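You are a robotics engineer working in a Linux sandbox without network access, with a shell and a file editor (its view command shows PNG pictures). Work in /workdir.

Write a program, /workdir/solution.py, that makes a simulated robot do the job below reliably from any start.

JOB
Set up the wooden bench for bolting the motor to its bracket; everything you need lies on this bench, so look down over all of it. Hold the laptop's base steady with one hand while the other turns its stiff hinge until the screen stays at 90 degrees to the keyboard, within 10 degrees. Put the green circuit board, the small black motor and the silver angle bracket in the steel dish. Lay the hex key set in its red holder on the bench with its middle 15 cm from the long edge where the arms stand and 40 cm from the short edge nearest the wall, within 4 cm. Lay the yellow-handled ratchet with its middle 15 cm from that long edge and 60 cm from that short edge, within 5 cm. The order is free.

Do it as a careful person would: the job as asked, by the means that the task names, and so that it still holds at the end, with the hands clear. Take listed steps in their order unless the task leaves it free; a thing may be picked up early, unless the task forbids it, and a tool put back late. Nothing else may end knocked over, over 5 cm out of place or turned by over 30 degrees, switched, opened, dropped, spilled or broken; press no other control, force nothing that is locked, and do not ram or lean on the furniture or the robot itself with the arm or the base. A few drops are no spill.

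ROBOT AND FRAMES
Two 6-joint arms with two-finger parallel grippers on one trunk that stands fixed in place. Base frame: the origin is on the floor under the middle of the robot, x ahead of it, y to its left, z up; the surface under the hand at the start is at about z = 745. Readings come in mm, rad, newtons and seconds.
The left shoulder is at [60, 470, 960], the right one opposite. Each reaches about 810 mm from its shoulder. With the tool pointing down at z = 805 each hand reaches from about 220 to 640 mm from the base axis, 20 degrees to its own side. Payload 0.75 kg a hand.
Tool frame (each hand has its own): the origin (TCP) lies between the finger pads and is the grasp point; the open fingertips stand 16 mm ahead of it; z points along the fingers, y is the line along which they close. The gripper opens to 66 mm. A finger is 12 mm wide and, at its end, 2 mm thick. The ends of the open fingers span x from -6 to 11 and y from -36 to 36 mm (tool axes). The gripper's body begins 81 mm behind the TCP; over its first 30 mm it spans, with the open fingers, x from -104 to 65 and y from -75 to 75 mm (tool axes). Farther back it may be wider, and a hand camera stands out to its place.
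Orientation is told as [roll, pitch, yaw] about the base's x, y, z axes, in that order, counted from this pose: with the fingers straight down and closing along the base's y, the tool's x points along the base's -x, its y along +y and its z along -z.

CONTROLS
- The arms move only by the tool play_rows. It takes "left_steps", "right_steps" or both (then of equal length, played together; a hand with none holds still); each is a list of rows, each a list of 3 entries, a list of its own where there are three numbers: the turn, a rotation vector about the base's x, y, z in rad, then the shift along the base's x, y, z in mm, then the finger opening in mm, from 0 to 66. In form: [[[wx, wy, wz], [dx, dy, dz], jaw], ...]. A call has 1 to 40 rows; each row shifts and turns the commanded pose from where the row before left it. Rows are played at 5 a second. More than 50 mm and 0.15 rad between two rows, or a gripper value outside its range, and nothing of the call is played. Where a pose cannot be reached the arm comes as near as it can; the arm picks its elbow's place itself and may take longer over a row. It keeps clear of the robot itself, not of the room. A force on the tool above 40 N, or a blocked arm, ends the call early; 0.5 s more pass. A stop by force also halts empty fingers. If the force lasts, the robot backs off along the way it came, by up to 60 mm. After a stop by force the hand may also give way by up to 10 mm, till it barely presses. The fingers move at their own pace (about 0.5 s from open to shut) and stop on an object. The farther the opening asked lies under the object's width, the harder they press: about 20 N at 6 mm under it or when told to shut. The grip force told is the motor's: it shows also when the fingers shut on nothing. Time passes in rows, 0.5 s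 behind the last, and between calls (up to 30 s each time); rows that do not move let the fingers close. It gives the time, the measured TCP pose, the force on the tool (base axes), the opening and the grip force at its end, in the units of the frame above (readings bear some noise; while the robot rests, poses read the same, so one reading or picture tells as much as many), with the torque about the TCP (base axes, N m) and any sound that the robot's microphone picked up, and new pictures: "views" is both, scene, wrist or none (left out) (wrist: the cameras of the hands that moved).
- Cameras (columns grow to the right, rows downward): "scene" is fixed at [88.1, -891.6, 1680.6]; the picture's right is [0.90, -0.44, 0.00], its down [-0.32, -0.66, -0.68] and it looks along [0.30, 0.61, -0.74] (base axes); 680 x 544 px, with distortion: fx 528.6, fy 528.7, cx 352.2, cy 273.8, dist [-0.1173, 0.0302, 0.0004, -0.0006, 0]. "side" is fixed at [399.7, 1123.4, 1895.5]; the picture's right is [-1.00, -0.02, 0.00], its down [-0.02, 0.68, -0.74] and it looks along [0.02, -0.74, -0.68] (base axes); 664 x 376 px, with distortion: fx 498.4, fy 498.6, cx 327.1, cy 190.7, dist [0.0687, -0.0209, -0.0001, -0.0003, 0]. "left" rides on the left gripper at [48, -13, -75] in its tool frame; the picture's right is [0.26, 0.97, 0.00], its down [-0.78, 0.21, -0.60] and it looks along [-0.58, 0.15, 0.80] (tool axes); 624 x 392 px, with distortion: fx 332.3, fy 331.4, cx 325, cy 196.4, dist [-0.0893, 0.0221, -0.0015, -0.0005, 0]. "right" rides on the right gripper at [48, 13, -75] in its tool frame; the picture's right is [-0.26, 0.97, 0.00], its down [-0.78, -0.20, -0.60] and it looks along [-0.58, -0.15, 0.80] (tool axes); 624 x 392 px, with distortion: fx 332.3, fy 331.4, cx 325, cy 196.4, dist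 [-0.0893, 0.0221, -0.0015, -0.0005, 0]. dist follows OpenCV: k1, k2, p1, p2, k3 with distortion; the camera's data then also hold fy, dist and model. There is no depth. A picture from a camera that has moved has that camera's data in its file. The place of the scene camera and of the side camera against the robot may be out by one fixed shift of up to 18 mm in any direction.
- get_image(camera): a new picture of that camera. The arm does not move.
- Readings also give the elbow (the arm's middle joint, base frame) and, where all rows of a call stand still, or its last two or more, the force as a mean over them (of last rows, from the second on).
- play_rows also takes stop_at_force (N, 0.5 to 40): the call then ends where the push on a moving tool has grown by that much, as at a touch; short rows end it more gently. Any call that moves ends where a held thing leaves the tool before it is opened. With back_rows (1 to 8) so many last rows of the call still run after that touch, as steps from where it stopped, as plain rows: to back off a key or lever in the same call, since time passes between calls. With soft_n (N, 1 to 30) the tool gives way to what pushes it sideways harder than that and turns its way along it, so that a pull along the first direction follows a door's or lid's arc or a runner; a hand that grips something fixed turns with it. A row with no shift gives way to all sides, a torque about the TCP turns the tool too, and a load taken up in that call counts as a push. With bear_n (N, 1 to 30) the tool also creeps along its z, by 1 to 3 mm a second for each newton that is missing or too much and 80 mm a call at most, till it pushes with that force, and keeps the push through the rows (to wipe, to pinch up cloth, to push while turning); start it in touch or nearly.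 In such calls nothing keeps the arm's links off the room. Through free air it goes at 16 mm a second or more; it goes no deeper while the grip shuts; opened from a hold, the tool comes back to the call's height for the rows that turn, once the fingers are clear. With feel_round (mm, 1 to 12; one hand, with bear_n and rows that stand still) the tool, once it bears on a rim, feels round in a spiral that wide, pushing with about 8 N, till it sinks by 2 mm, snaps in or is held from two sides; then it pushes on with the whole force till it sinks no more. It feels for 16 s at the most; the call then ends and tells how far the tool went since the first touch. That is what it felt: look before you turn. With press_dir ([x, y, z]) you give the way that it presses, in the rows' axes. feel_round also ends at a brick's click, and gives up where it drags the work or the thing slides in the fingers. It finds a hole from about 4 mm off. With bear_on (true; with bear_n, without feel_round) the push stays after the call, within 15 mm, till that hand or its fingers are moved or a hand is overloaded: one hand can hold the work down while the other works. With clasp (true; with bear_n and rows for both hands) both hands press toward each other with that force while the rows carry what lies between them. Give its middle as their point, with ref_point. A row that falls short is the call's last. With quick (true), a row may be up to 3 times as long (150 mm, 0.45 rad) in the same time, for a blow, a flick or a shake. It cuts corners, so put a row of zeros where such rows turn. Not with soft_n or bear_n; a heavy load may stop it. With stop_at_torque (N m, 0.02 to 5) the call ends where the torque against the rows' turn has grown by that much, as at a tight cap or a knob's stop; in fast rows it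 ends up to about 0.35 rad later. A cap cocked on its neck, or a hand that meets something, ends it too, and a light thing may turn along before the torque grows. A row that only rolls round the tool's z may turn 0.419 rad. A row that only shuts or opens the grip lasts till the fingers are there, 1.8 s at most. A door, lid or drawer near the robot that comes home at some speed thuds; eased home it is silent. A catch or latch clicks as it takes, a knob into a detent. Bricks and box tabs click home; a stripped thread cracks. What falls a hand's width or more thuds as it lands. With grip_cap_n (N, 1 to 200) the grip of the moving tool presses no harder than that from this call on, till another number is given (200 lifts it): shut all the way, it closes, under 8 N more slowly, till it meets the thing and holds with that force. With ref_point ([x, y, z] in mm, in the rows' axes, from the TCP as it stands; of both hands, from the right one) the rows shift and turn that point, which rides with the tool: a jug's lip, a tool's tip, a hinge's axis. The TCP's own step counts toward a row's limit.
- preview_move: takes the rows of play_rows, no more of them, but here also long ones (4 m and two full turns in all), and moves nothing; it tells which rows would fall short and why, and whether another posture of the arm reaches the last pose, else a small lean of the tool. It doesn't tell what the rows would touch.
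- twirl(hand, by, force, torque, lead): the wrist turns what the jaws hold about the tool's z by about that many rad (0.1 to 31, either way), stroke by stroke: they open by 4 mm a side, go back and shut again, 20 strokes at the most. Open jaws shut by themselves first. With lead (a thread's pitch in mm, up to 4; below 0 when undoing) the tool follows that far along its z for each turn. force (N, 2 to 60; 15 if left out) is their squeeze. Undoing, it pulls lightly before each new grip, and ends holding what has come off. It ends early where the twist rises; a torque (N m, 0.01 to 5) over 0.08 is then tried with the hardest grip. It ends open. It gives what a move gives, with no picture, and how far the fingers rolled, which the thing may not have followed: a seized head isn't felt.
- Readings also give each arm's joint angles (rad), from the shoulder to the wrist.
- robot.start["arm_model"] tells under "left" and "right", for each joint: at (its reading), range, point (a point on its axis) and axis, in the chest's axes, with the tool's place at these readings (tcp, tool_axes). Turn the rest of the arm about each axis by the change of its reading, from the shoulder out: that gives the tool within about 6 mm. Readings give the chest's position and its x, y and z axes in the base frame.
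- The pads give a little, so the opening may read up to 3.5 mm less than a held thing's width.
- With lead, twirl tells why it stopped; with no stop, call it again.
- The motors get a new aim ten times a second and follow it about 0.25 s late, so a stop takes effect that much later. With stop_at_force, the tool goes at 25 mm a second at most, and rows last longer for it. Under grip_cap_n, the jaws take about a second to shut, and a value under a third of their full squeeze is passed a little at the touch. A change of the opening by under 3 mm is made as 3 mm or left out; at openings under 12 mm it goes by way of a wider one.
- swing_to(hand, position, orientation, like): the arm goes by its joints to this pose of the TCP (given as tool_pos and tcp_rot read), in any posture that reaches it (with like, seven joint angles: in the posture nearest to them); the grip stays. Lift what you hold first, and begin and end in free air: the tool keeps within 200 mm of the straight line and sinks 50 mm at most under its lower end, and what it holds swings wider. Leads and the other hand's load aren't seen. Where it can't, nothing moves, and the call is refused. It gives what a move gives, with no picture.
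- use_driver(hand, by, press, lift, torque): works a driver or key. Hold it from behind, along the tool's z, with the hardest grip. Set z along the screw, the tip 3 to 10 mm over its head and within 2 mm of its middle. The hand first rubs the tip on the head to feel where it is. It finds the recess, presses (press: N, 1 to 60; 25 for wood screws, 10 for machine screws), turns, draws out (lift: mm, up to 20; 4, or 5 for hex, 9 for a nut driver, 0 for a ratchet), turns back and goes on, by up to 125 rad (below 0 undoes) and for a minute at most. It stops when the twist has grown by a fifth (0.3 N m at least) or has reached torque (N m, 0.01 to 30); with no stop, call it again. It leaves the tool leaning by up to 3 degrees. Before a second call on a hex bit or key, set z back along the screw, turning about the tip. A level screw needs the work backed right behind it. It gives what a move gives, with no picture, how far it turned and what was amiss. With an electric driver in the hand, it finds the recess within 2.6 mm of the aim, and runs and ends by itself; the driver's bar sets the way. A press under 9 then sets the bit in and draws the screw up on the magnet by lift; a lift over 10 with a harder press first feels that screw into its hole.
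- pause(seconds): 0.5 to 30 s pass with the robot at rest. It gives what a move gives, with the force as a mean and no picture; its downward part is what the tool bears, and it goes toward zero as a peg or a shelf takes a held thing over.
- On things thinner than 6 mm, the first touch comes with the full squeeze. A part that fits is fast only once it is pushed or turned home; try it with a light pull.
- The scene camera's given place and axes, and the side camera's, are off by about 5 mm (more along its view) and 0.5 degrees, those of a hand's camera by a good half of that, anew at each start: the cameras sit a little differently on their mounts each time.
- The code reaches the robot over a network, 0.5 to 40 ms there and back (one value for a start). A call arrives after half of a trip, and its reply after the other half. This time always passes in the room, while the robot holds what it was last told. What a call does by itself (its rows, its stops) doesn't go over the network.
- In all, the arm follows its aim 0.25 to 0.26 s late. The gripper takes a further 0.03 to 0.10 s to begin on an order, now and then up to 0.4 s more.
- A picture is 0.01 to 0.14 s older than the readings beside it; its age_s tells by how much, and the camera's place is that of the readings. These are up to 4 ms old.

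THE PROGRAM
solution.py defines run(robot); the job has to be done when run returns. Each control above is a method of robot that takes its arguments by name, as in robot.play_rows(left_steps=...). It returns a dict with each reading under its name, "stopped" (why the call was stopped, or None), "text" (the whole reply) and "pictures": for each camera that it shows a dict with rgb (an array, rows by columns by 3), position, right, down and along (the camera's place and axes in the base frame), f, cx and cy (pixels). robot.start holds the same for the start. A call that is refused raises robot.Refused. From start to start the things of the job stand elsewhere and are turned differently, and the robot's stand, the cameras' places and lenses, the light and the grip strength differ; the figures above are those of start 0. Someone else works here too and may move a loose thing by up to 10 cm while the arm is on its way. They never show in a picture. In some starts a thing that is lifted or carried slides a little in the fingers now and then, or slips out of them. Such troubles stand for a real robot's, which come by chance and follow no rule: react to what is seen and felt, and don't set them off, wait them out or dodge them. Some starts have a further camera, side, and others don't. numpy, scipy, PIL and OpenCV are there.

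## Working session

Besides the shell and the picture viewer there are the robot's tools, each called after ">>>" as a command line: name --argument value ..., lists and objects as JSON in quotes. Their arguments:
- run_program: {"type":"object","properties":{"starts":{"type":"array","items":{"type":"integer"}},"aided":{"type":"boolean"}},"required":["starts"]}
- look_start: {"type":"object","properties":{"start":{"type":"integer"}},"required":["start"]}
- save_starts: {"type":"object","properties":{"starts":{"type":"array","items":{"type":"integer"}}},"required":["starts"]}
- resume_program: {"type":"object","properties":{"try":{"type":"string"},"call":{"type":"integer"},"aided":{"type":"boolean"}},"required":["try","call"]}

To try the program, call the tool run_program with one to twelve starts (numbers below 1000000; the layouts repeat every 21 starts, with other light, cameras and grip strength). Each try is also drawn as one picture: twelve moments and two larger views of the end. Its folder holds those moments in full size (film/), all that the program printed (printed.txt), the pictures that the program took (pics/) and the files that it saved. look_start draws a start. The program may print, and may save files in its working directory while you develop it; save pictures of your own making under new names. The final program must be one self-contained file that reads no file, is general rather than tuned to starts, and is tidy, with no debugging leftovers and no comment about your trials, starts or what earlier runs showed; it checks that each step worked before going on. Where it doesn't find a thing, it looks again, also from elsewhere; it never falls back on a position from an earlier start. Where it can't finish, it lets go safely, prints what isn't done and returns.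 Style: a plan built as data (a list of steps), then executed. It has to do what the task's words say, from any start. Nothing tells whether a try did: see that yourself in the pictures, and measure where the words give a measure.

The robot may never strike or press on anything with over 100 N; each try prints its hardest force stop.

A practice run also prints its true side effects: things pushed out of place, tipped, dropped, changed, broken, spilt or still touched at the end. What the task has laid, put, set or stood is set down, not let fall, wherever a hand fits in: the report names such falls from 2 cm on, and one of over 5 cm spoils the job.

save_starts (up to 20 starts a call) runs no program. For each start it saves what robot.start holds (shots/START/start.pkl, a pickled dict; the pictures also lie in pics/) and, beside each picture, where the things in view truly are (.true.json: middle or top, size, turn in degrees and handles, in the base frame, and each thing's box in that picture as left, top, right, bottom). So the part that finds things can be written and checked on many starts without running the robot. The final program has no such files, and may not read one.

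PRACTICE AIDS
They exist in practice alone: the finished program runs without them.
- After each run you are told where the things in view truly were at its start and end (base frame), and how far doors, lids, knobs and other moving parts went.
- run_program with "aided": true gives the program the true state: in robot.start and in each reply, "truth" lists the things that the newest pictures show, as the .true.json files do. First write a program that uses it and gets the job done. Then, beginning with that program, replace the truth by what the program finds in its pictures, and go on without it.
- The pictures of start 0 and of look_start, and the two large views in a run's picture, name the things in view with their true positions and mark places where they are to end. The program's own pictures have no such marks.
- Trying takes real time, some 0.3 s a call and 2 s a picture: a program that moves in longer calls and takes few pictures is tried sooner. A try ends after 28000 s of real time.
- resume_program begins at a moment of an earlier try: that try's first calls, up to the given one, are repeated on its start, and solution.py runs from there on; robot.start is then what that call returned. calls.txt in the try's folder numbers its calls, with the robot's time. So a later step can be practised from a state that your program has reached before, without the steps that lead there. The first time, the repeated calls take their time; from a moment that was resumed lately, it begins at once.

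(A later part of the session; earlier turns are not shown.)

```bash
cd /workdir; cat src/d_arm.py src/f_moves.py
```

```text
# ------------------------------------------------------------------ the arms

UPPER_ARM, FOREARM, WRIST_TO_TCP, FINGERTIP = 305.9, 300.0, 199.8, 16.0
UPPER_ARM_BEND = 0.1974
STRETCH = 596.0                 # farthest that the wrist is sent from the shoulder
JOINT_LOW = np.array([-2.0, -1.7, 0.1, -2.6, 0.22, -2.95])    # the wrist stays bent one way
JOINT_HIGH = np.array([2.0, 1.19, 3.0, 2.6, 2.14, 2.95])
JOINT_SWEEP = np.array([500.0, 500.0, 400.0, 150.0, 200.0, 90.0])     # mm of travel per rad
JOINT_PLAY = np.array([3, 16, 10, 3, 6, 3]) / 1000     # a moving joint trails its aim by this
PARKED = np.array([1.62, -0.55, 2.05, 0.0, 1.64, 0.0])     # over the platform, out of the cameras' way
USUAL_POSTURES = np.array([[0, 0, 1.5, 0, 1.7, 0], [0.9, 0.5, 1.1, 0, 1.5, 0]])
FAULT_SPREAD = np.array([0.04, 0.04, 0.04, 0.09, 0.05, 0.05, 7, 7, 4])
FAULT_DRIFT = np.repeat([0.0025, 1.0], [6, 3])             # from one picture to the next
OPEN, SHUT, EMPTY = 66.0, 0.0, 0.6      # fingers that shut on nothing read less than EMPTY
NO_LOAD = np.zeros((0, 4))

# One finger as balls (x, outward, z, radius), from its sections (z, x from, x to, thickness).
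FINGER = np.array([(x, thick / 2, z, thick / 2)
                   for z, x0, x1, thick in ((14, -3, 9, 4), (7, -6, 10, 6), (0, -10, 12, 8),
                                            (-10, -14, 14, 12), (-20, -18, 17, 16),
                                            (-33, -24, 22, 21), (-47, -30, 26, 25),
                                            (-62, -24, 24, 25))
                   for x in np.linspace(x0 + thick / 2, x1 - thick / 2, 3)]
                  + [(x, 28, -66, 15) for x in (-8, 0, 8)])
FINGER_BALLS = 2 * len(FINGER)
# Rail, housing, wrist and camera mounts as balls (x, y, z, radius), with a safety margin.
PALM = np.array([(0, y, -84, 26) for y in np.linspace(-58, 58, 6)]
                + [(0, 0, -110, 36), (0, 0, -140, 38), (0, 0, -170, 40), (0, 0, -200, 44),
                   (-80, -14, -108, 33), (-80, 14, -108, 33), (-45, 0, -118, 22),
                   (54, -12, -83, 22), (54, 12, -83, 22), (30, 0, -86, 16)], float)


def cheapest_path(cost, is_clear):
    """The nodes that lead from node 0 to node 1 by clear links; None if no such path is found."""
    is_clear = cache(is_clear)
    for _ in range(6 * len(cost)):
        total, before = dijkstra(cost, indices=0, return_predecessors=True)
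        if np.isinf(total[1]):
            break
        path = [1]
        while path[0] != 0:
            path.insert(0, before[path[0]])
        blocked = next((link for link in zip(path, path[1:]) if not is_clear(*link)), None)
        if not blocked:
            return path
        cost[blocked] = cost[blocked[::-1]] = 0
    return None


class Arm:
    """Kinematics of one arm. Joint angles are as read; poses are true ones, if not said otherwise."""

    def __init__(self, side):
        self.side = side
        self.sign = 1 if side == "right" else -1
        self.shoulder = np.array([60.0, -470.0 * self.sign, 960.0])
        self.fault = Error(9)           # of the six joint readings, and of the shoulder's place
        self.load = NO_LOAD             # balls of the held thing, in tool axes
        self.failures = []              # tool poses at which taking a thing has not worked

    def fault_covariance(self):
        """The joints may be well out, but only so that the TCP keeps near its reading."""
        information = np.diag(1 / FAULT_SPREAD ** 2)
        for joints in USUAL_POSTURES:
            slopes = 1e4 * (self.forward(joints + 1e-4 * np.eye(6))[0] - self.forward(joints)[0])
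            information[:6, :6] += slopes @ slopes.T / 7.0 ** 2
        return np.linalg.inv(information)

    def forward(self, joints):
        """Pose of the tool and place of the elbow, as they would be read at these joint angles."""
        waist, lift, bend, roll, pitch, spin = np.moveaxis(joints, -1, 0)
        base = about(2, self.sign * waist)
        elbow = self.shoulder + UPPER_ARM * (base @ about(1, lift + UPPER_ARM_BEND))[..., 2]
        forearm = base @ about(1, lift + bend)
        rot = forearm @ about(2, self.sign * roll) @ about(1, pitch) @ about(2, self.sign * spin)
        return elbow + FOREARM * forearm[..., 2] + WRIST_TO_TCP * rot[..., 2], rot, elbow

    def true_pose(self, joints):
        pos, rot, _ = self.forward(joints + self.fault.pose[:6])
        return pos + self.fault.pose[6:], rot

    def solve(self, pos, rot):
        """Joint angles for poses, and the room left to the limits in mm (below 0: too far)."""
        wrist = pos - WRIST_TO_TCP * rot[..., 2] - self.shoulder - self.fault.pose[6:]
        out, high, far = length(wrist[..., :2]), wrist[..., 2], length(wrist)
        cosine = (UPPER_ARM ** 2 + far ** 2 - FOREARM ** 2) / (2 * UPPER_ARM * far)
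        upper = np.arctan2(out, high) - np.arccos(cosine.clip(-1, 1))
        fore = np.arctan2(out - UPPER_ARM * np.sin(upper), high - UPPER_ARM * np.cos(upper))
        rest = inverse(about(2, heading(wrist)) @ about(1, fore)) @ rot
        joints = np.stack([self.sign * heading(wrist), upper - UPPER_ARM_BEND,
                           fore - upper + UPPER_ARM_BEND, self.sign * heading(rest[..., 2]),
                           np.arccos(rest[..., 2, 2].clip(-1, 1)),
                           self.sign * np.arctan2(rest[..., 2, 1], -rest[..., 2, 0])], -1) - self.fault.pose[:6]
        slack = np.minimum(joints - JOINT_LOW, JOINT_HIGH - joints).min(-1)
        return joints, np.minimum(150 * slack, STRETCH - far)

    def tool_balls(self, jaw):
        fingers = [(FINGER + [0, jaw / 2, 0, 0]) * [1, side, 1, 1] for side in (1, -1)]
        return np.vstack(fingers + [self.load, PALM])

    def balls(self, joints, jaw):
        """Middles and radii of balls that cover fingers, load, hand and arm, in that order."""
        pos, rot = self.true_pose(joints)
        elbow = self.forward(joints)[2]
        tool = self.tool_balls(jaw)
        wrist = pos - WRIST_TO_TCP * rot[..., 2]
        links = ([wrist + (elbow - wrist) * t for t in np.linspace(0.12, 1, 8)]
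                 + [elbow + (self.shoulder - elbow) * t for t in (0.2, 0.4, 0.6)])
        middles = np.concatenate([pos[..., None, :] + tool[:, :3] @ inverse(rot),
                                  np.stack(links, -2)], -2)
        return middles, np.r_[tool[:, 3], 42, 42, 40, 36, 36, 40, 48, 52, 60, 52, 46]

    def gaps(self, joints, jaw, solids):
        middles, radii = self.balls(joints, jaw)
        return distance(middles, solids) - radii

    def clearance(self, joints, jaw, solids):
        return self.gaps(joints, jaw, solids).min(-1)

    def as_solids(self, joints, jaw):
        middles, radii = self.balls(joints, jaw)
        keep = np.r_[np.arange(1, FINGER_BALLS, 3), np.arange(FINGER_BALLS, len(radii))]
        return [Solid(middles[i], np.eye(3), np.zeros(3), radii[i] + 12) for i in keep]

    def exposure(self, joints, solids):
        """How much worse it is to carry a thing here than low over the bare bench."""
        pos = self.forward(joints)[0]
        covered = distance(pos * [1, 1, 0] + (BENCH_Z + 30) * UP, solids, 28) < 28
        return (pos[..., 2] - BENCH_Z - 70).clip(0) / 50 + 2 * covered

    def route(self, start, goal, jaw, solids, margin=22.0):
        """Corner points of a short path through joint space that keeps clear of the solids."""
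        def room(joints):
            """Clearance beyond the margin, which shrinks toward ends that lie in tight places."""
            away = np.abs(joints[:, None] - ends) @ JOINT_SWEEP
            wanted = np.minimum(margin, (at_ends - 1.5 + 0.08 * away).min(1))
            return self.clearance(joints, jaw, solids) - wanted

        def is_clear(a, b):
            return room(np.linspace(a, b, 2 + int(np.abs(b - a) @ JOINT_SWEEP / 18))).min() > 0

        ends = np.array([start, goal])
        at_ends = self.clearance(ends, jaw, solids)
        if at_ends[1] < -8:
            raise Trouble(f"something is where the {self.side} hand is to go")
        if not len(self.load) and is_clear(start, goal):
            return list(ends)
        rng = np.random.default_rng(0)
        for count, stray in ((140, 90), (260, 200)):
            pos, rot = self.true_pose(start + (goal - start) * rng.uniform(-0.2, 1.2, (count, 1)).clip(0, 1))
            pos += stray * rng.uniform(0.2, 1, (count, 1)) * rng.normal([0, 0, 0.8], [1, 1, 0.7], (count, 3))
            nodes = self.solve(pos, rot)[0].clip(JOINT_LOW, JOINT_HIGH)
            nodes = np.vstack([ends, nodes[room(nodes) > 0]])
            cost = length((nodes[:, None] - nodes) * JOINT_SWEEP)
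            if len(self.load):
                cost *= 1 + self.exposure(np.linspace(nodes[:, None], nodes, 9)[1::2], solids).mean(0)
            path = cheapest_path(cost + 60, lambda a, b: is_clear(nodes[a], nodes[b]))
            if path:
                return list(nodes[path])
        raise Trouble(f"no clear way for the {self.side} hand")


class Hand(Arm):
    """An arm of the robot itself: moves it and keeps its newest readings."""

    def __init__(self, robot, side, readings):
        super().__init__(side)
        self.robot = robot
        self.readings = readings        # shared by both hands
        self.mount = Error(6)           # of its camera
        self.mount_merit = -0.01 * length(MOUNT_SHIFTS / [2.5, 2.5, 3.5]) ** 2
        self.jaw = OPEN
        self.held = 0.0                 # the opening at which the load was gripped
        self.lag = np.zeros(6)          # how far each joint's aim lies from its reading

    def reading(self, name):
        return np.array(self.readings[f"{self.side}_{name}"], float)

    @property
    def joints(self):
        return np.delete(self.reading("joint angles"), 2)

    @property
    def read_pose(self):
        rot = Rotation.from_euler("xyz", self.reading("tcp_rot")).as_matrix() @ TOOL_DOWN
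        return self.reading("tool_pos"), rot

    @property
    def pose(self):
        return self.true_pose(self.joints)

    @property
    def width(self):
        return float(self.reading("grip_width"))

    def play(self, rows, **options):
        """Plays rows of (turn, shift); returns why they were stopped, or None."""
        rows = [[np.asarray(w, float).tolist(), np.asarray(d, float).tolist(), float(self.jaw)]
                for w, d in rows]
        for first in range(0, len(rows), 40):
            try:
                reply = self.robot.play_rows(**{f"{self.side}_steps": rows[first:first + 40]},
                                             **options)
            except self.robot.Refused as refusal:
                raise Trouble(f"the {self.side} hand's move was refused: {refusal}")
            self.readings.update(reply)
            if reply["stopped"]:
                return reply["stopped"]
        return None

    def rest(self, rows=1, **options):
        return self.play([(np.zeros(3), np.zeros(3))] * rows, **options)

    def grip(self, jaw):
        self.jaw = jaw
        self.rest(3)

    def trace(self, corners, pace, pressing=False, **options):
        """Moves through these joint angles, `pace` mm a row, aiming ahead of each joint's play."""
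        path = [self.joints]
        for corner in corners:
            count = 2 + int(np.abs(corner - path[-1]) @ JOINT_SWEEP / 6)
            path.extend(np.linspace(path[-1], corner, count)[1:])
        lags = [self.lag]
        for step in np.diff(path, axis=0):
            most = np.maximum(JOINT_PLAY, lags[-1] * np.sign(step))
            ahead = np.minimum(lags[-1] * np.sign(step) + 10 * np.abs(step), most)
            lags.append(np.where(step == 0, lags[-1], ahead * np.sign(step)))
        aims = np.add(path, lags)
        pos, rot, _ = self.forward(aims)
        rows = np.r_[0, np.cumsum(np.maximum(length(np.diff(pos, axis=0)) / pace,
                                             length(turn_between(rot[:-1], rot[1:])) / 0.13) + 1e-6)]
        marks = np.linspace(0, rows[-1], int(rows[-1]) + 2)
        marks = np.r_[0, marks[1] / 3, marks[1:-1], marks[-1] - marks[1] / 3, marks[-1], marks[-1]]
        pos, rot, _ = self.forward(np.transpose([np.interp(marks, rows, aim) for aim in aims.T]))
        stopped = self.play(zip(turn_between(rot[:-1], rot[1:]), np.diff(pos, axis=0)), **options)
        self.lag = aims[-1] - self.joints if pressing else lags[-1].clip(-JOINT_PLAY, JOINT_PLAY)
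        self.lag *= not stopped
        if len(self.load) and self.width < 0.4 * self.held:
            raise Slipped(f"what the {self.side} hand held has slipped")
        if stopped:
            raise Stopped(f"the {self.side} hand was stopped: {stopped}")

    def line(self, pos, rot=None, pace=14.0, **options):
        """Moves straight to a true pose."""
        here, axes = self.pose
        twist = np.zeros(3) if rot is None else turn_between(axes, rot)
        share = np.linspace(0, 1, 2 + int(length(pos - here) / 15 + length(twist) / 0.1))[1:, None]
        joints, slack = self.solve(here + share * (pos - here), turn(share * twist) @ axes)
        if slack[-1] < -15:
            raise Trouble(f"the {self.side} hand does not reach {np.round(pos)}")
        self.trace(joints, pace, **options)

    def settle(self, pos, rot, within=2.0, moves=4):
        """Takes up what the soft joints leave of a move."""
        for _ in range(moves):
            if length(self.pose[0] - pos) < within:
                return
            with suppress(Stopped):     # at full stretch the joints' friction can pass for a touch
                self.line(pos, rot)

    def approach(self, pos, rot, offsets, pace=10.0):
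        """Closes in by stages, each of which takes up the last one's miss without turning back."""
        for offset in offsets:
            self.line(pos + offset, rot, pace)

    def lower(self, pos, rot):
        """Lowers the load to this pose, and a little on unless something bears it."""
        try:
            for depth in (3, 9):
                self.line(pos - depth * UP, rot, 7, pressing=True)
                if self.pose[0][2] > pos[2] - depth + 3:
                    return
        except Stopped:
            if self.pose[0][2] > pos[2] + 12:
                raise

    def let_go(self):
        """Lowers whatever still hangs in the fingers till something bears it, and opens them."""
        for _ in range(6 if len(self.load) and self.width > EMPTY else 0):
            high = self.pose[0][2]
            self.rest(15, bear_n=4, press_dir=[0, 0, -1])
            if high - self.pose[0][2] < 20:
                break
        self.load = NO_LOAD
        self.grip(min(OPEN, self.width + 12))

    def travel(self, joints, solids):
        """Goes to these joint angles by a clear way; with a load, or after a stop, more slowly."""
        def attempt(pace):
            self.trace(self.route(self.joints, joints, max(self.jaw, self.width), solids)[1:], pace)

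        try:
            attempt(26.0 if len(self.load) else 42.0)
        except Stopped:
            attempt(14.0)

    def go(self, pos, rot, solids):
        joints, slack = self.solve(pos, rot)
        if slack < -6:
            raise Trouble(f"the {self.side} hand does not reach {np.round(pos)}")
        self.travel(joints, solids)


# ------------------------------------------------------------------ planning to move a thing

LOOK = np.array([28.0, 0.0, -85.0])     # tool axes: from here the hand's camera sees the grasp point
HOVER = np.array([0.0, 0.0, -38.0])

Grasp = namedtuple("Grasp", "pos rot width merit")


def grasps(shape):
    """All ways to take a thing, as arrays in its own axes."""
    which, flip, lean, roll = grid(range(len(shape.grips)), (0, np.pi),
                                   rad([0, 14, -14, 27, -27, 40, -40]), rad([0, 12, -12, 24, -24])).T
    point, closing, width, tips = (np.array(entry)[which.astype(int)] for entry in zip(*shape.grips))
    rot = about(2, rad(closing - 90) + flip) @ about(1, lean) @ about(0, roll) @ TOOL_DOWN
    lowest = (rot[:, 2, ::2] @ FINGER[:, :3:2].T - FINGER[:, 3]).min(1) - np.abs(roll) * width / 2
    slide = (tips - lowest - point[:, 2]) / rot[:, 2, 2]
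    return Grasp(point + slide[:, None] * rot[..., 2], rot, width, -14 * lean ** 2 - 120 * np.abs(roll))


def tool_at(pose, grasp):
    origin, axes = frame(pose)
    return origin + rotate(axes, grasp.pos), axes @ grasp.rot


def raised(pose):
    """How far a thing is lifted from this pose; out of the dish it is more."""
    return np.where(on_dish(pose), 62.0, 42.0)


def opening(width, taking):
    return min(OPEN, width + (26 if taking else 9))


def comfort(gap):
    """Merit of a clearance: it rises fast at first, and a touch rules a choice out."""
    return np.where(gap > 0, -45 * np.exp(-gap.clip(0) / 9), -np.inf)


def rate(arm, shape, poses, solids, taking, wanted=0.0):
    """Merit of each grasp (columns) for taking a thing at, or putting it to, each pose (rows)."""
    ways = grasps(shape)
    merit = wanted + ways.merit / 2 + np.zeros((len(poses), 1))
    rows, columns = np.nonzero(np.isfinite(merit))
    pos, rot = tool_at(poses[rows], Grasp(*(entry[columns] for entry in ways)))
    stations = [pos + UP * raised(poses[rows, None])] + [pos + rot @ way for way in (0 * HOVER, HOVER / 2, HOVER, LOOK)]
    joints, slack = arm.solve(np.stack(stations, 1), rot[:, None])
    slack = slack.min(1)
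    ok = slack > 0
    merit[rows, columns] += np.where(ok, -14 * np.exp(-slack.clip(0) / 12), -np.inf)
    if solids and ok.any():
        middles, radii = arm.balls(joints[ok], opening(ways.width.max(), taking))
        above = (middles[..., 2] - radii)[..., FINGER_BALLS:].min((1, 2)) - BENCH_Z
        gap = (distance(middles, solids, 90) - radii).min((1, 2))
        merit[rows[ok], columns[ok]] += comfort(np.minimum(gap, above))
    return merit


def room_for(shape, poses, bench, solids, wanted):
    """Merit of bench poses by their distance from other things and from the bench's edges."""
    origin, axes = frame(poses)
    points = origin[:, None] + Thing(shape).points(25) @ inverse(axes)
    middle, edges = frame(bench.pose)
    inside = (BENCH_HALF - np.abs((points - middle) @ edges)[..., :2]).min(2)
    return comfort((np.minimum(distance(points, solids), 3 * inside).min(1) - 6) * 20 / wanted)


def bench_poses(spots, turns):
    spot, yaw = grid(range(len(spots)), np.arange(turns) * 2 * np.pi / turns).T
    return np.c_[spots[spot.astype(int)], 0 * yaw, yaw, 0 * yaw]


def packed(shape, middle, board):
    """Poses in the dish: the motor beside the board, the bracket on the board's heat sink."""
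    origin, axes = frame(board)
    aside = (np.r_[middle, 0] - origin) @ axes[:, 1]
    side, yaws = np.copysign(1, aside), np.arange(4) * np.pi / 2
    if shape is MOTOR:
        spots = np.tile([-1.5, side * np.clip(abs(aside) + 28, 35, 44), 0], (4, 1))
    else:
        spots = [-3, -6 * side, HEAT_SINK_TOP] - about(2, yaws) @ BRACKET_BALANCE
    return np.c_[board[:3] + spots @ axes.T, board[YAW] + yaws, 0 * yaws]


def mistrust(arm, thing):
    """For each grasp of the thing, how much it is like those that have failed this arm."""
    pos, rot = tool_at(thing.pose, grasps(thing.shape))
    return sum(15 * np.exp(-(length(pos - where) / 40) ** 2 - (length(turn_between(rot, how)) / 0.3) ** 2)
               for where, how in arm.failures)


def plan_move(arms, thing, places, place_merit, bench, solids):
    """Hand, grasp and place for taking a thing to one of the places, or else to where a hand can."""
    def best(merits, poses):
        side, row, column = np.unravel_index(np.argmax(merits), merits.shape)
        return arms[side], Grasp(*(entry[column] for entry in grasps(shape))), poses[row]

    def rates(poses, taking, wanted, solids=solids):
        return np.array([rate(arm, shape, poses, solids, taking, one) for arm, one in zip(arms, wanted)])

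    def relays(spots, solids):
        first, second = (rates(spots, taking, np.where(far_end > far_end.max() - 14, far_end, -np.inf), solids)
                         for taking, far_end in ((False, take), (True, put.max(1))))
        return first + second.max((0, 2))[:, None]

    shape = thing.shape
    take = rates(thing.pose[None], True, [-mistrust(arm, thing) for arm in arms])
    put = rates(places, False, [place_merit[:, None]] * 2)
    direct = take + put
    if direct.max() < take.max() + put.max() - 22:
        spots = bench_poses(grid(np.arange(240, 441, 25), np.arange(-125, 126, 25)), 12)
        room = room_for(shape, spots, bench, solids, 60)
        chosen = best_first(room + relays(spots, []).max((0, 2)), 24)
        relay = relays(spots[chosen], solids) + room[chosen, None]
        if relay.max(initial=-np.inf) - 20 > direct.max():
            return best(relay, spots[chosen])
    if not np.isfinite(direct.max()):
        raise Stuck(f"no way to reach the {shape.name} and its place")
    return best(direct, places)
```

```bash
cd /workdir; cat src/g_world.py; cat dev/diag.py
```

```text
# ------------------------------------------------------------------ what the robot knows of the bench

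LOOSE = (DISH, HEX_KEYS, BOARD, RATCHET, MOTOR, BRACKET)
CONVINCING = (0.42, 0.32, 0.2)      # the merit a picture must give a find, in each round of looking
UNEXPLORED = solid((180, -1500, 0), (1500, 1500, 1015))


def spread(radians, mm):
    """Spreads for the pose of a camera."""
    return np.repeat([radians, mm], 3)


class Workplace:
    """The two hands, and the things as the pictures have last shown them."""

    def __init__(self, robot):
        self.robot = robot
        readings = dict(robot.start)
        self.hands = [Hand(robot, side, readings) for side in ("left", "right")]
        self.things = {PLATFORM.name: Thing(PLATFORM)}
        self.contents = {}      # what lies in the dish, with poses counted from its middle
        self.mounts = {}        # of the fixed cameras
        self.lost = {}          # where things were that have to be looked for again
        self.blanks = []        # close pictures that did not show what they should have
        self.home = None        # where the laptop stood, if it has had to be slid
        self.belief = Belief({})
        for hand in self.hands:
            self.belief.admit(hand.fault, hand.fault_covariance())
        self.sights = {hand: self.hand_view(hand, robot.start) for hand in self.hands}

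    def __getitem__(self, shape):
        return self.things[shape.name]

    def __contains__(self, shape):
        return shape.name in self.things or shape.name in self.contents

    def note(self, thing, mm=5.0):
        self.forget(thing.shape)
        self.lost.pop(thing.shape.name, None)
        if on_dish(thing.pose):
            self.contents[thing.shape.name] = Thing(thing.shape, thing.pose - self.dish_place)
        else:
            self.things[thing.shape.name] = thing
            self.belief.admit(thing, np.diag(leeway(thing.shape, mm) ** 2))

    def forget(self, shape):
        self.contents.pop(shape.name, None)
        self.belief.drop(self.things.pop(shape.name, None))

    def lose(self, shape, place):
        self.forget(shape)
        self.lost[shape.name] = place[:2]

    @property
    def dish_place(self):
        return self[DISH].pose * [1, 1, 0, 0, 0]

    def in_dish(self, name):
        return Thing(self.contents[name].shape, self.contents[name].pose + self.dish_place)

    def known(self, *without):
        names = [shape.name for shape in without]
        return [thing for name, thing in self.things.items() if name not in names]

    def solids(self, *without):
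        things = self.known(*without) + [self.in_dish(name) for name in self.contents if DISH in self]
        return [one for thing in things for one in thing.solids()] + [UNEXPLORED] * (LAPTOP not in self)

    def other(self, hand):
        return self.hands[hand is self.hands[0]]

    def obstacles(self, hand):
        other = self.other(hand)
        return self.solids() + other.as_solids(other.joints, other.width)

    def park(self, *hands):
        for hand in hands or self.hands:
            if np.abs(hand.joints - PARKED).max() > 0.1:
                hand.travel(PARKED, self.obstacles(hand))

    # ---- pictures

    def covered(self, view):
        for hand in self.hands:
            middles, radii = hand.balls(hand.joints, hand.width)
            load = slice(FINGER_BALLS, FINGER_BALLS + len(hand.load))
            view.cover(middles, radii + 6 * (view.fault is None))
            view.cover(middles[load], radii[load], joined=True)
        return view

    def hand_view(self, hand, reply=None):
        """A picture of the hand's camera, whose place on the hand is set right by the fingers."""
        view = View((reply or self.robot.get_image(camera=hand.side))["pictures"][hand.side], hand.mount, hand)
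        if hand.width > OPEN - 1 and hand.mount_merit.max() < 7:
            hand.mount_merit += finger_contrast(view)
            hand.mount.pose[3:] = MOUNT_SHIFTS[hand.mount_merit.argmax()]
        self.belief.loosen(hand.fault, FAULT_DRIFT)
        for thing in self.known(PLATFORM, BENCH, LAPTOP):
            self.belief.loosen(thing, leeway(thing.shape, 0.6))
        return self.covered(view)

    def fixed_view(self, name):
        """A picture of a fixed camera, whose place is set right by the robot's own platform."""
        mount, platform = self.mounts.get(name, Error(6)), [self[PLATFORM]]
        view = self.covered(View(self.robot.get_image(camera=name)["pictures"][name], mount))
        if name not in self.mounts:
            Belief({mount: spread(0.01, 0)}).align([view], platform, platform)
            Belief({mount: spread(0.008, 10)}).fit([view], platform, platform, (8, 6, 4, 3))
            self.mounts[name] = mount
            self.belief.admit(mount, np.diag(spread(0.004, 4) ** 2))
        self.belief.loosen(mount, spread(0.0005, 0.5))
        return view

    def fixed_views(self):
        return [self.fixed_view(name) for name in ("scene", "side") if name in self.robot.start["pictures"]]

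    def calibrate(self, hand):
        """Learns from the hand's picture of known things how its readings are out; None if not."""
        view, known = self.hand_view(hand), self.known()
        self.belief.align([view], known, known)
        return view if self.belief.fit([view], known, known, (12, 9, 7, 5, 4, 3), 0.3) else None

    def overview(self, hand, spots, wanted):
        """Takes the hand to where its camera sees most of the wanted spots."""
        out, toward, high, spin = grid((200, 280, 360, 440), hand.sign * rad(range(-15, 91, 15)),
                                       (1010, 1090), rad(range(-160, 161, 20))).T
        pos = hand.shoulder * [1, 1, 0] + np.c_[out * np.cos(toward), out * np.sin(toward), high]
        rot = leaning(0 * out, toward, spin)
        joints, slack = hand.solve(pos, rot)
        free = np.flatnonzero((slack > 5) & (hand.clearance(joints, OPEN, self.obstacles(hand)) > 45))
        if not len(free):
            raise Trouble(f"no place for the {hand.side} hand to look from")
        sight = self.sights[hand]
        origin, axes = sight.carrier()
        eyes = pos + rot @ sight.eye
        worth = np.array([sight.shows(sight.project(origin + (spots - pos[i]) @ rot[i] @ axes.T))
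                          * (self[LAPTOP].met(spots, eyes[i]).min(0) > 1)
                          * ((eyes[i, 2] - BENCH_Z) / length(spots - eyes[i])).clip(max=0.8) ** 2 for i in free])
        best = (worth @ wanted).argmax()
        wanted *= 1 - 1.2 * worth[best]
        hand.jaw = OPEN
        hand.travel(joints[free[best]], self.obstacles(hand))

    # ---- finding things

    def find_furniture(self, views):
        """Finds the bench and the laptop."""
        rim = self[PLATFORM].points(6) + BENCH_Z * UP
        for view in views:
            view.cover(rim, np.full(len(rim), 8))
        for shape, reach in ((BENCH, (200, 350)), (LAPTOP, (350, 520))):
            middle = self[BENCH].pose[:3] if shape is LAPTOP else (540, 0, 0)
            fit, thing = locate(views, shape, middle, reach, self.known(shape))[0]
            if fit < 0.1:
                raise Trouble(f"the {shape.name} is not to be seen")
            self.note(thing, 10)
            self.belief.fit(views, [thing], self.known(), (6, 5, 4, 3))
            self.belief.loosen(thing, leeway(shape, 3) * [1, 1, 0, 0.2, 0.3])

    def find_loose(self, views, shapes, least):
        """Finds these things on the bench; the motor and the bracket can pass for each other."""
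        def rated(fit, thing, known):
            Belief({thing: leeway(thing.shape, 6)}).fit(views, [thing], known + [thing], (4, 3))
            return credit(views, fit, thing, known), thing

        def find(order, known):
            finds = []
            for shape in order:
                matches = locate(views, shape, self[BENCH].pose[:3] - [50, 0, 0], (330, 560), known)
                merit, thing = max((rated(*match, known) for match in matches), key=itemgetter(0))
                if merit > least * max(2, len(outlines(views, [thing], known + [thing]))):
                    finds.append((merit, thing))
                    known = known + [thing]
            return finds

        alike = [shape for shape in shapes if shape is MOTOR or shape is BRACKET]
        for _, thing in find(shapes[:len(shapes) - len(alike)], self.known()):
            self.note(thing)
        orders = [find(order, self.known()) for order in permutations(alike)]
        for _, thing in max(orders, key=lambda finds: sum(merit for merit, _ in finds)):
            self.note(thing)

    def doubt(self, views):
        """Gives up the places of things that these pictures do not bear out."""
        for thing in self.known(PLATFORM, BENCH, LAPTOP):
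            known = self.known(thing.shape)
            fit, match = search(views, thing.shape, [thing.pose], known, 3, 6)[0]
            if credit(views, fit, match, known) < 0.3 * len(outlines(views, [thing], self.known())):
                self.lose(thing.shape, thing.pose)

    def missing(self, shapes):
        return [shape for shape in shapes if shape not in self]

    def survey(self, rounds=3):
        """Looks over the bench from more and more places till everything is found."""
        self.park()
        views = self.fixed_views() + self.blanks
        if LAPTOP not in self:
            self.find_furniture(views)
        middle, axes = frame(self[BENCH].pose)
        spots = middle + grid(range(-305, 306, 30), range(-505, 506, 30), [10]) @ axes.T
        wanted = 1.0 * (np.min([length(spots - hand.shoulder) for hand in self.hands], 0) < 780)
        for place in self.lost.values():
            wanted[length(spots[:, :2] - place) < 110] *= 12
        for least in CONVINCING[:rounds]:
            for hand in self.hands:
                self.park(self.other(hand))
                for _ in range(3):
                    self.overview(hand, spots, wanted)
                    if view := self.calibrate(hand):
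                        views.append(view)
                        break
            self.doubt(views)
            self.find_loose(views, self.missing(LOOSE), least)
            if not self.missing(LOOSE):
                return

    def need(self, *shapes):
        """Makes sure that the places of these things are known."""
        if self.missing(shapes + LOOSE):
            self.survey()
        for shape in self.missing(shapes):
            raise Stuck(f"the {shape.name} is not to be seen")

    def correct(self, views, found, others):
        """Settles a thing where it has been found again, and with it the cameras and the others."""
        thing = self[found.shape]
        off = found.pose - thing.pose
        off[YAW] = wrap(off[YAW], rad(thing.shape.period))
        self.belief.loosen(thing, 0.7 * np.abs(off))
        thing.pose = thing.pose + off
        self.belief.fit(views, others + [thing], self.known(), (9, 7, 5, 4, 3))

    def inspect(self, hand, shape):
        """Finds a thing afresh in the hand's own picture, and so relative to the fingers."""
        view = self.hand_view(hand)
        self.belief.align([view], self.known(), self.known())
        merit, found = recognise(view, self[shape], 115, self.known(shape))
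        if merit < 0.5:
            self.belief.revert()
            self.lose(shape, self[shape].pose)
            self.blanks.append(view)
            raise Trouble(f"the {shape.name} is not where it was")
        self.correct([view], found, self.known(shape))
        return view

    def measure(self, shape):
        """Finds a thing afresh near its last place with the fixed cameras; returns its pose."""
        views, known, poses = self.fixed_views(), self.known(shape), self[shape].pose[None]
        fit, found = locate(views, shape, poses[0, :3], 120, known)[0]
        if shape is LAPTOP:
            poses = np.vstack([poses, varied(poses[0] * [1, 1, 1, 1, 0], [0], np.arange(45, 140, 3))])
        if fit > 0.25:
            Belief({found: leeway(shape, 6)}).fit(views, [found], known + [found], (6, 4, 3))
            poses = np.vstack([poses, found.pose])
        self.correct(views, likeliest(views, shape, poses, known), [])
        return self[shape].pose


"""Dev wrapper: runs main with diagnostics against the truth (the program itself never sees it)."""
from tr import *
import main, time, functools, copy, copyreg, truth as _t
KEY={sh.name:k for k,sh in SH.items()}
def byname(n): return {s.name:s for s in [*SH.values(),PLATFORM]}[n]
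copyreg.pickle(Shape,lambda s:(byname,(s.name,)))
S=dict(T={},raw={},t0=time.time(),rd={},fit=0,pics=[],depth=0); LOG=[]; CALLS=[]
class Spy:
    def __init__(s,r): s.r=r; s.Refused=r.Refused; s.start=r.start; s.eat(r.start); s.n=0
    def eat(s,d):
        if d.get('truth'):
            for t in d['truth']: S['raw'][t['name']]=t
            S['T'].update(tothings(_t.poses(S['raw'])))
        if 'time' in d: S['rd']=d
    def __getattr__(s,n):
        def f(**k):
            d=getattr(s.r,n)(**k); s.eat(d); s.n+=1
            CALLS.append((n,k,{a:b for a,b in d.items() if a not in('pictures','truth')}))
            if n=='get_image': S['pics'].append(d['pictures'])
            if d.get('stopped'): P('   STOP',str(d['stopped'])[:110])
            if 'sound' in d.get('text',''): P('   SOUND',[l[:100] for l in d['text'].split('\n') if 'sound' in l])
            return d
        return f
OUT=[]
def P(*a):
    OUT.append(' '.join(map(str,[f"[{S['spy'].n if 'spy' in S else 0} {S['rd'].get('time',0):.0f}s]",*a])))
    if S.get('echo'): print(OUT[-1],flush=True)
def err(t):
    k=KEY.get(t.shape.name)
    if k not in S['T']: return f'{k and k[:3]}@{t.pose[0]:.0f},{t.pose[1]:.0f},{np.degrees(t.pose[3]):.0f}'+(f',lid{np.degrees(t.pose[4]):.0f}' if k=='laptop' else '')
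    d=t.pose-S['T'][k].pose; a=np.degrees(wrap(d[3],rad(t.shape.period))) if k!='dish' else 0
    return f"{k[:3]}:{d[0]:.0f},{d[1]:.0f},{a:.0f}°"+(f",lid{np.degrees(t.pose[4]):.0f}/{np.degrees(S['T'][k].pose[4]):.0f}" if k=='laptop' else '')+('!!' if length(d[:2])>20 or abs(a)>20 else '')
def raw(shape):
    t=S['raw'].get(_t.NAMES[KEY[shape.name]]); return t and (t['centre'],t['yaw'],t['tilt'],t['foot_top_z'])
def flt(h): return f"J{np.degrees(h.fault.pose[:6])} B{h.fault.pose[6:].round()}"
def snapshot(w):
    c=copy.copy(w); c.robot=None; c.sights=None
    memo={id(h.robot):None for h in w.hands}; memo[id(w.hands[0].readings)]={k:v for k,v in w.hands[0].readings.items() if k not in('pictures','truth','text')}
    hs=[]
    for h in w.hands: g=copy.copy(h); g.robot=None; hs.append(g)
    c.hands=hs; c.blanks=[]
    return copy.deepcopy(c,memo)
def wrapm(o,n,after,log=False):
    f=getattr(o,n)
    @functools.wraps(f)
    def g(*a,**k):
        if log:
            e=dict(call=n,work=snapshot(a[0]),args=[x.side if isinstance(x,Hand) else x for x in a[1:] if not isinstance(x,list)]); k0=len(S['pics'])
        try: r=f(*a,**k)
        finally:
            if log: e.update(pics=S['pics'][k0:],n=S['spy'].n,truth={k:t.pose.copy() for k,t in S['T'].items()},after=snapshot(a[0])); LOG.append(e)
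        after(r,*a,**k); return r
    setattr(o,n,g)
W=main.Workplace
def install(verbose):
    wrapm(W,'fixed_views',lambda *a:0,True)
    wrapm(W,'find_furniture',lambda r,w,v:P('furniture',len(v),err(w[BENCH]),err(w[LAPTOP])))
    wrapm(W,'find_loose',lambda r,w,v,sh,l:P('loose',len(v),*[err(w[s]) if s in w else s.name+':none' for s in sh]))
    wrapm(W,'measure',lambda r,w,s:P(' measure',err(w[s])),True)
    wrapm(main,'recognise',lambda r,v,e,re,k:S.update(fit=r[0]))
    wrapm(W,'inspect',lambda r,w,h,s:P('  inspect',h.side[0],err(w[s]),f"m {S['fit']:.2f} s {sharpness([r],[w[s]],w.known()):.2f}",flt(h) if verbose>1 else ''),True)
    wrapm(W,'calibrate',lambda r,w,h,*a:P('  calibrate',h.side[0],f'{sharpness([r],w.known(),w.known()):.2f}' if r else 'FAILED',flt(h),h.mount.pose[3:],err(w[BENCH]),err(w[LAPTOP])),True)
    wrapm(main,'plan_move',lambda m,*a:P('move',a[1].shape.name,m[0].side,'final' if (a[2]==m[2]).all(1).any() else 'relay',f'lean {np.degrees(np.arccos(-m[1].rot[2,2])):.0f} roll {np.degrees(m[1].rot[2,1]):.0f}',m[2][:3].round(),round(np.degrees(m[2][3]))))
    wrapm(main,'plan_lid',lambda m,*a:P('lid holder',m[0].side,m[1].round(),f'lean {np.degrees(np.arccos(-m[2][2,2])):.0f} spot',m[4],f'lean {np.degrees(np.arccos(-m[5][2,2])):.0f}'))
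    wrapm(main,'plan_slide',lambda m,a,l,t,so:P('slide',m[0].side,f'{t:.0f}',m[1].round(),f'lean {np.degrees(np.arccos(-m[2][2,2])):.0f}',raw(LAPTOP)))
    wrapm(main,'slide_laptop',lambda m,w,t:P(' slid',raw(LAPTOP)))
    wrapm(Hand,'let_go',lambda m,h:P('  let go',h.side,h.pose[0].round(),h.width))
    wrapm(main,'take',lambda r,w,s,h,g:P(' took',f'w {h.width:.1f} off',r.pos-g.pos))
    wrapm(main,'put',lambda r,w,s,h,g,p:P(' put',raw(s)))
    if verbose>2:
        wrapm(Hand,'line',lambda r,h,pos,*a,**k:P('    line',h.side[0],'miss',h.pose[0]-pos,'F',h.reading('force')))
        wrapm(Hand,'grip',lambda r,h,j:P('    grip',j,h.width,h.pose[0]))
    def pr(*a): P('!!',*a); print(OUT[-1][:170])
    main.print=pr
def run(robot,verbose=1,scene_only=False):
    if scene_only: robot.start['pictures'].pop('side')
    S['spy']=Spy(robot)
    if robot.start.get('truth'):
        for k,t in true(which(robot)).items(): S['T'].setdefault(k,t)
    install(verbose)
    try: main.run(S['spy'])
    finally:
        P('end; cpu',round(time.process_time()),'wall',round(time.time()-S['t0'])); print(OUT[-1])
        open('log.txt','w').write('\n'.join(OUT)+'\n')
        pickle.dump((LOG,CALLS,robot.start),open('log.pkl','wb'))
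```

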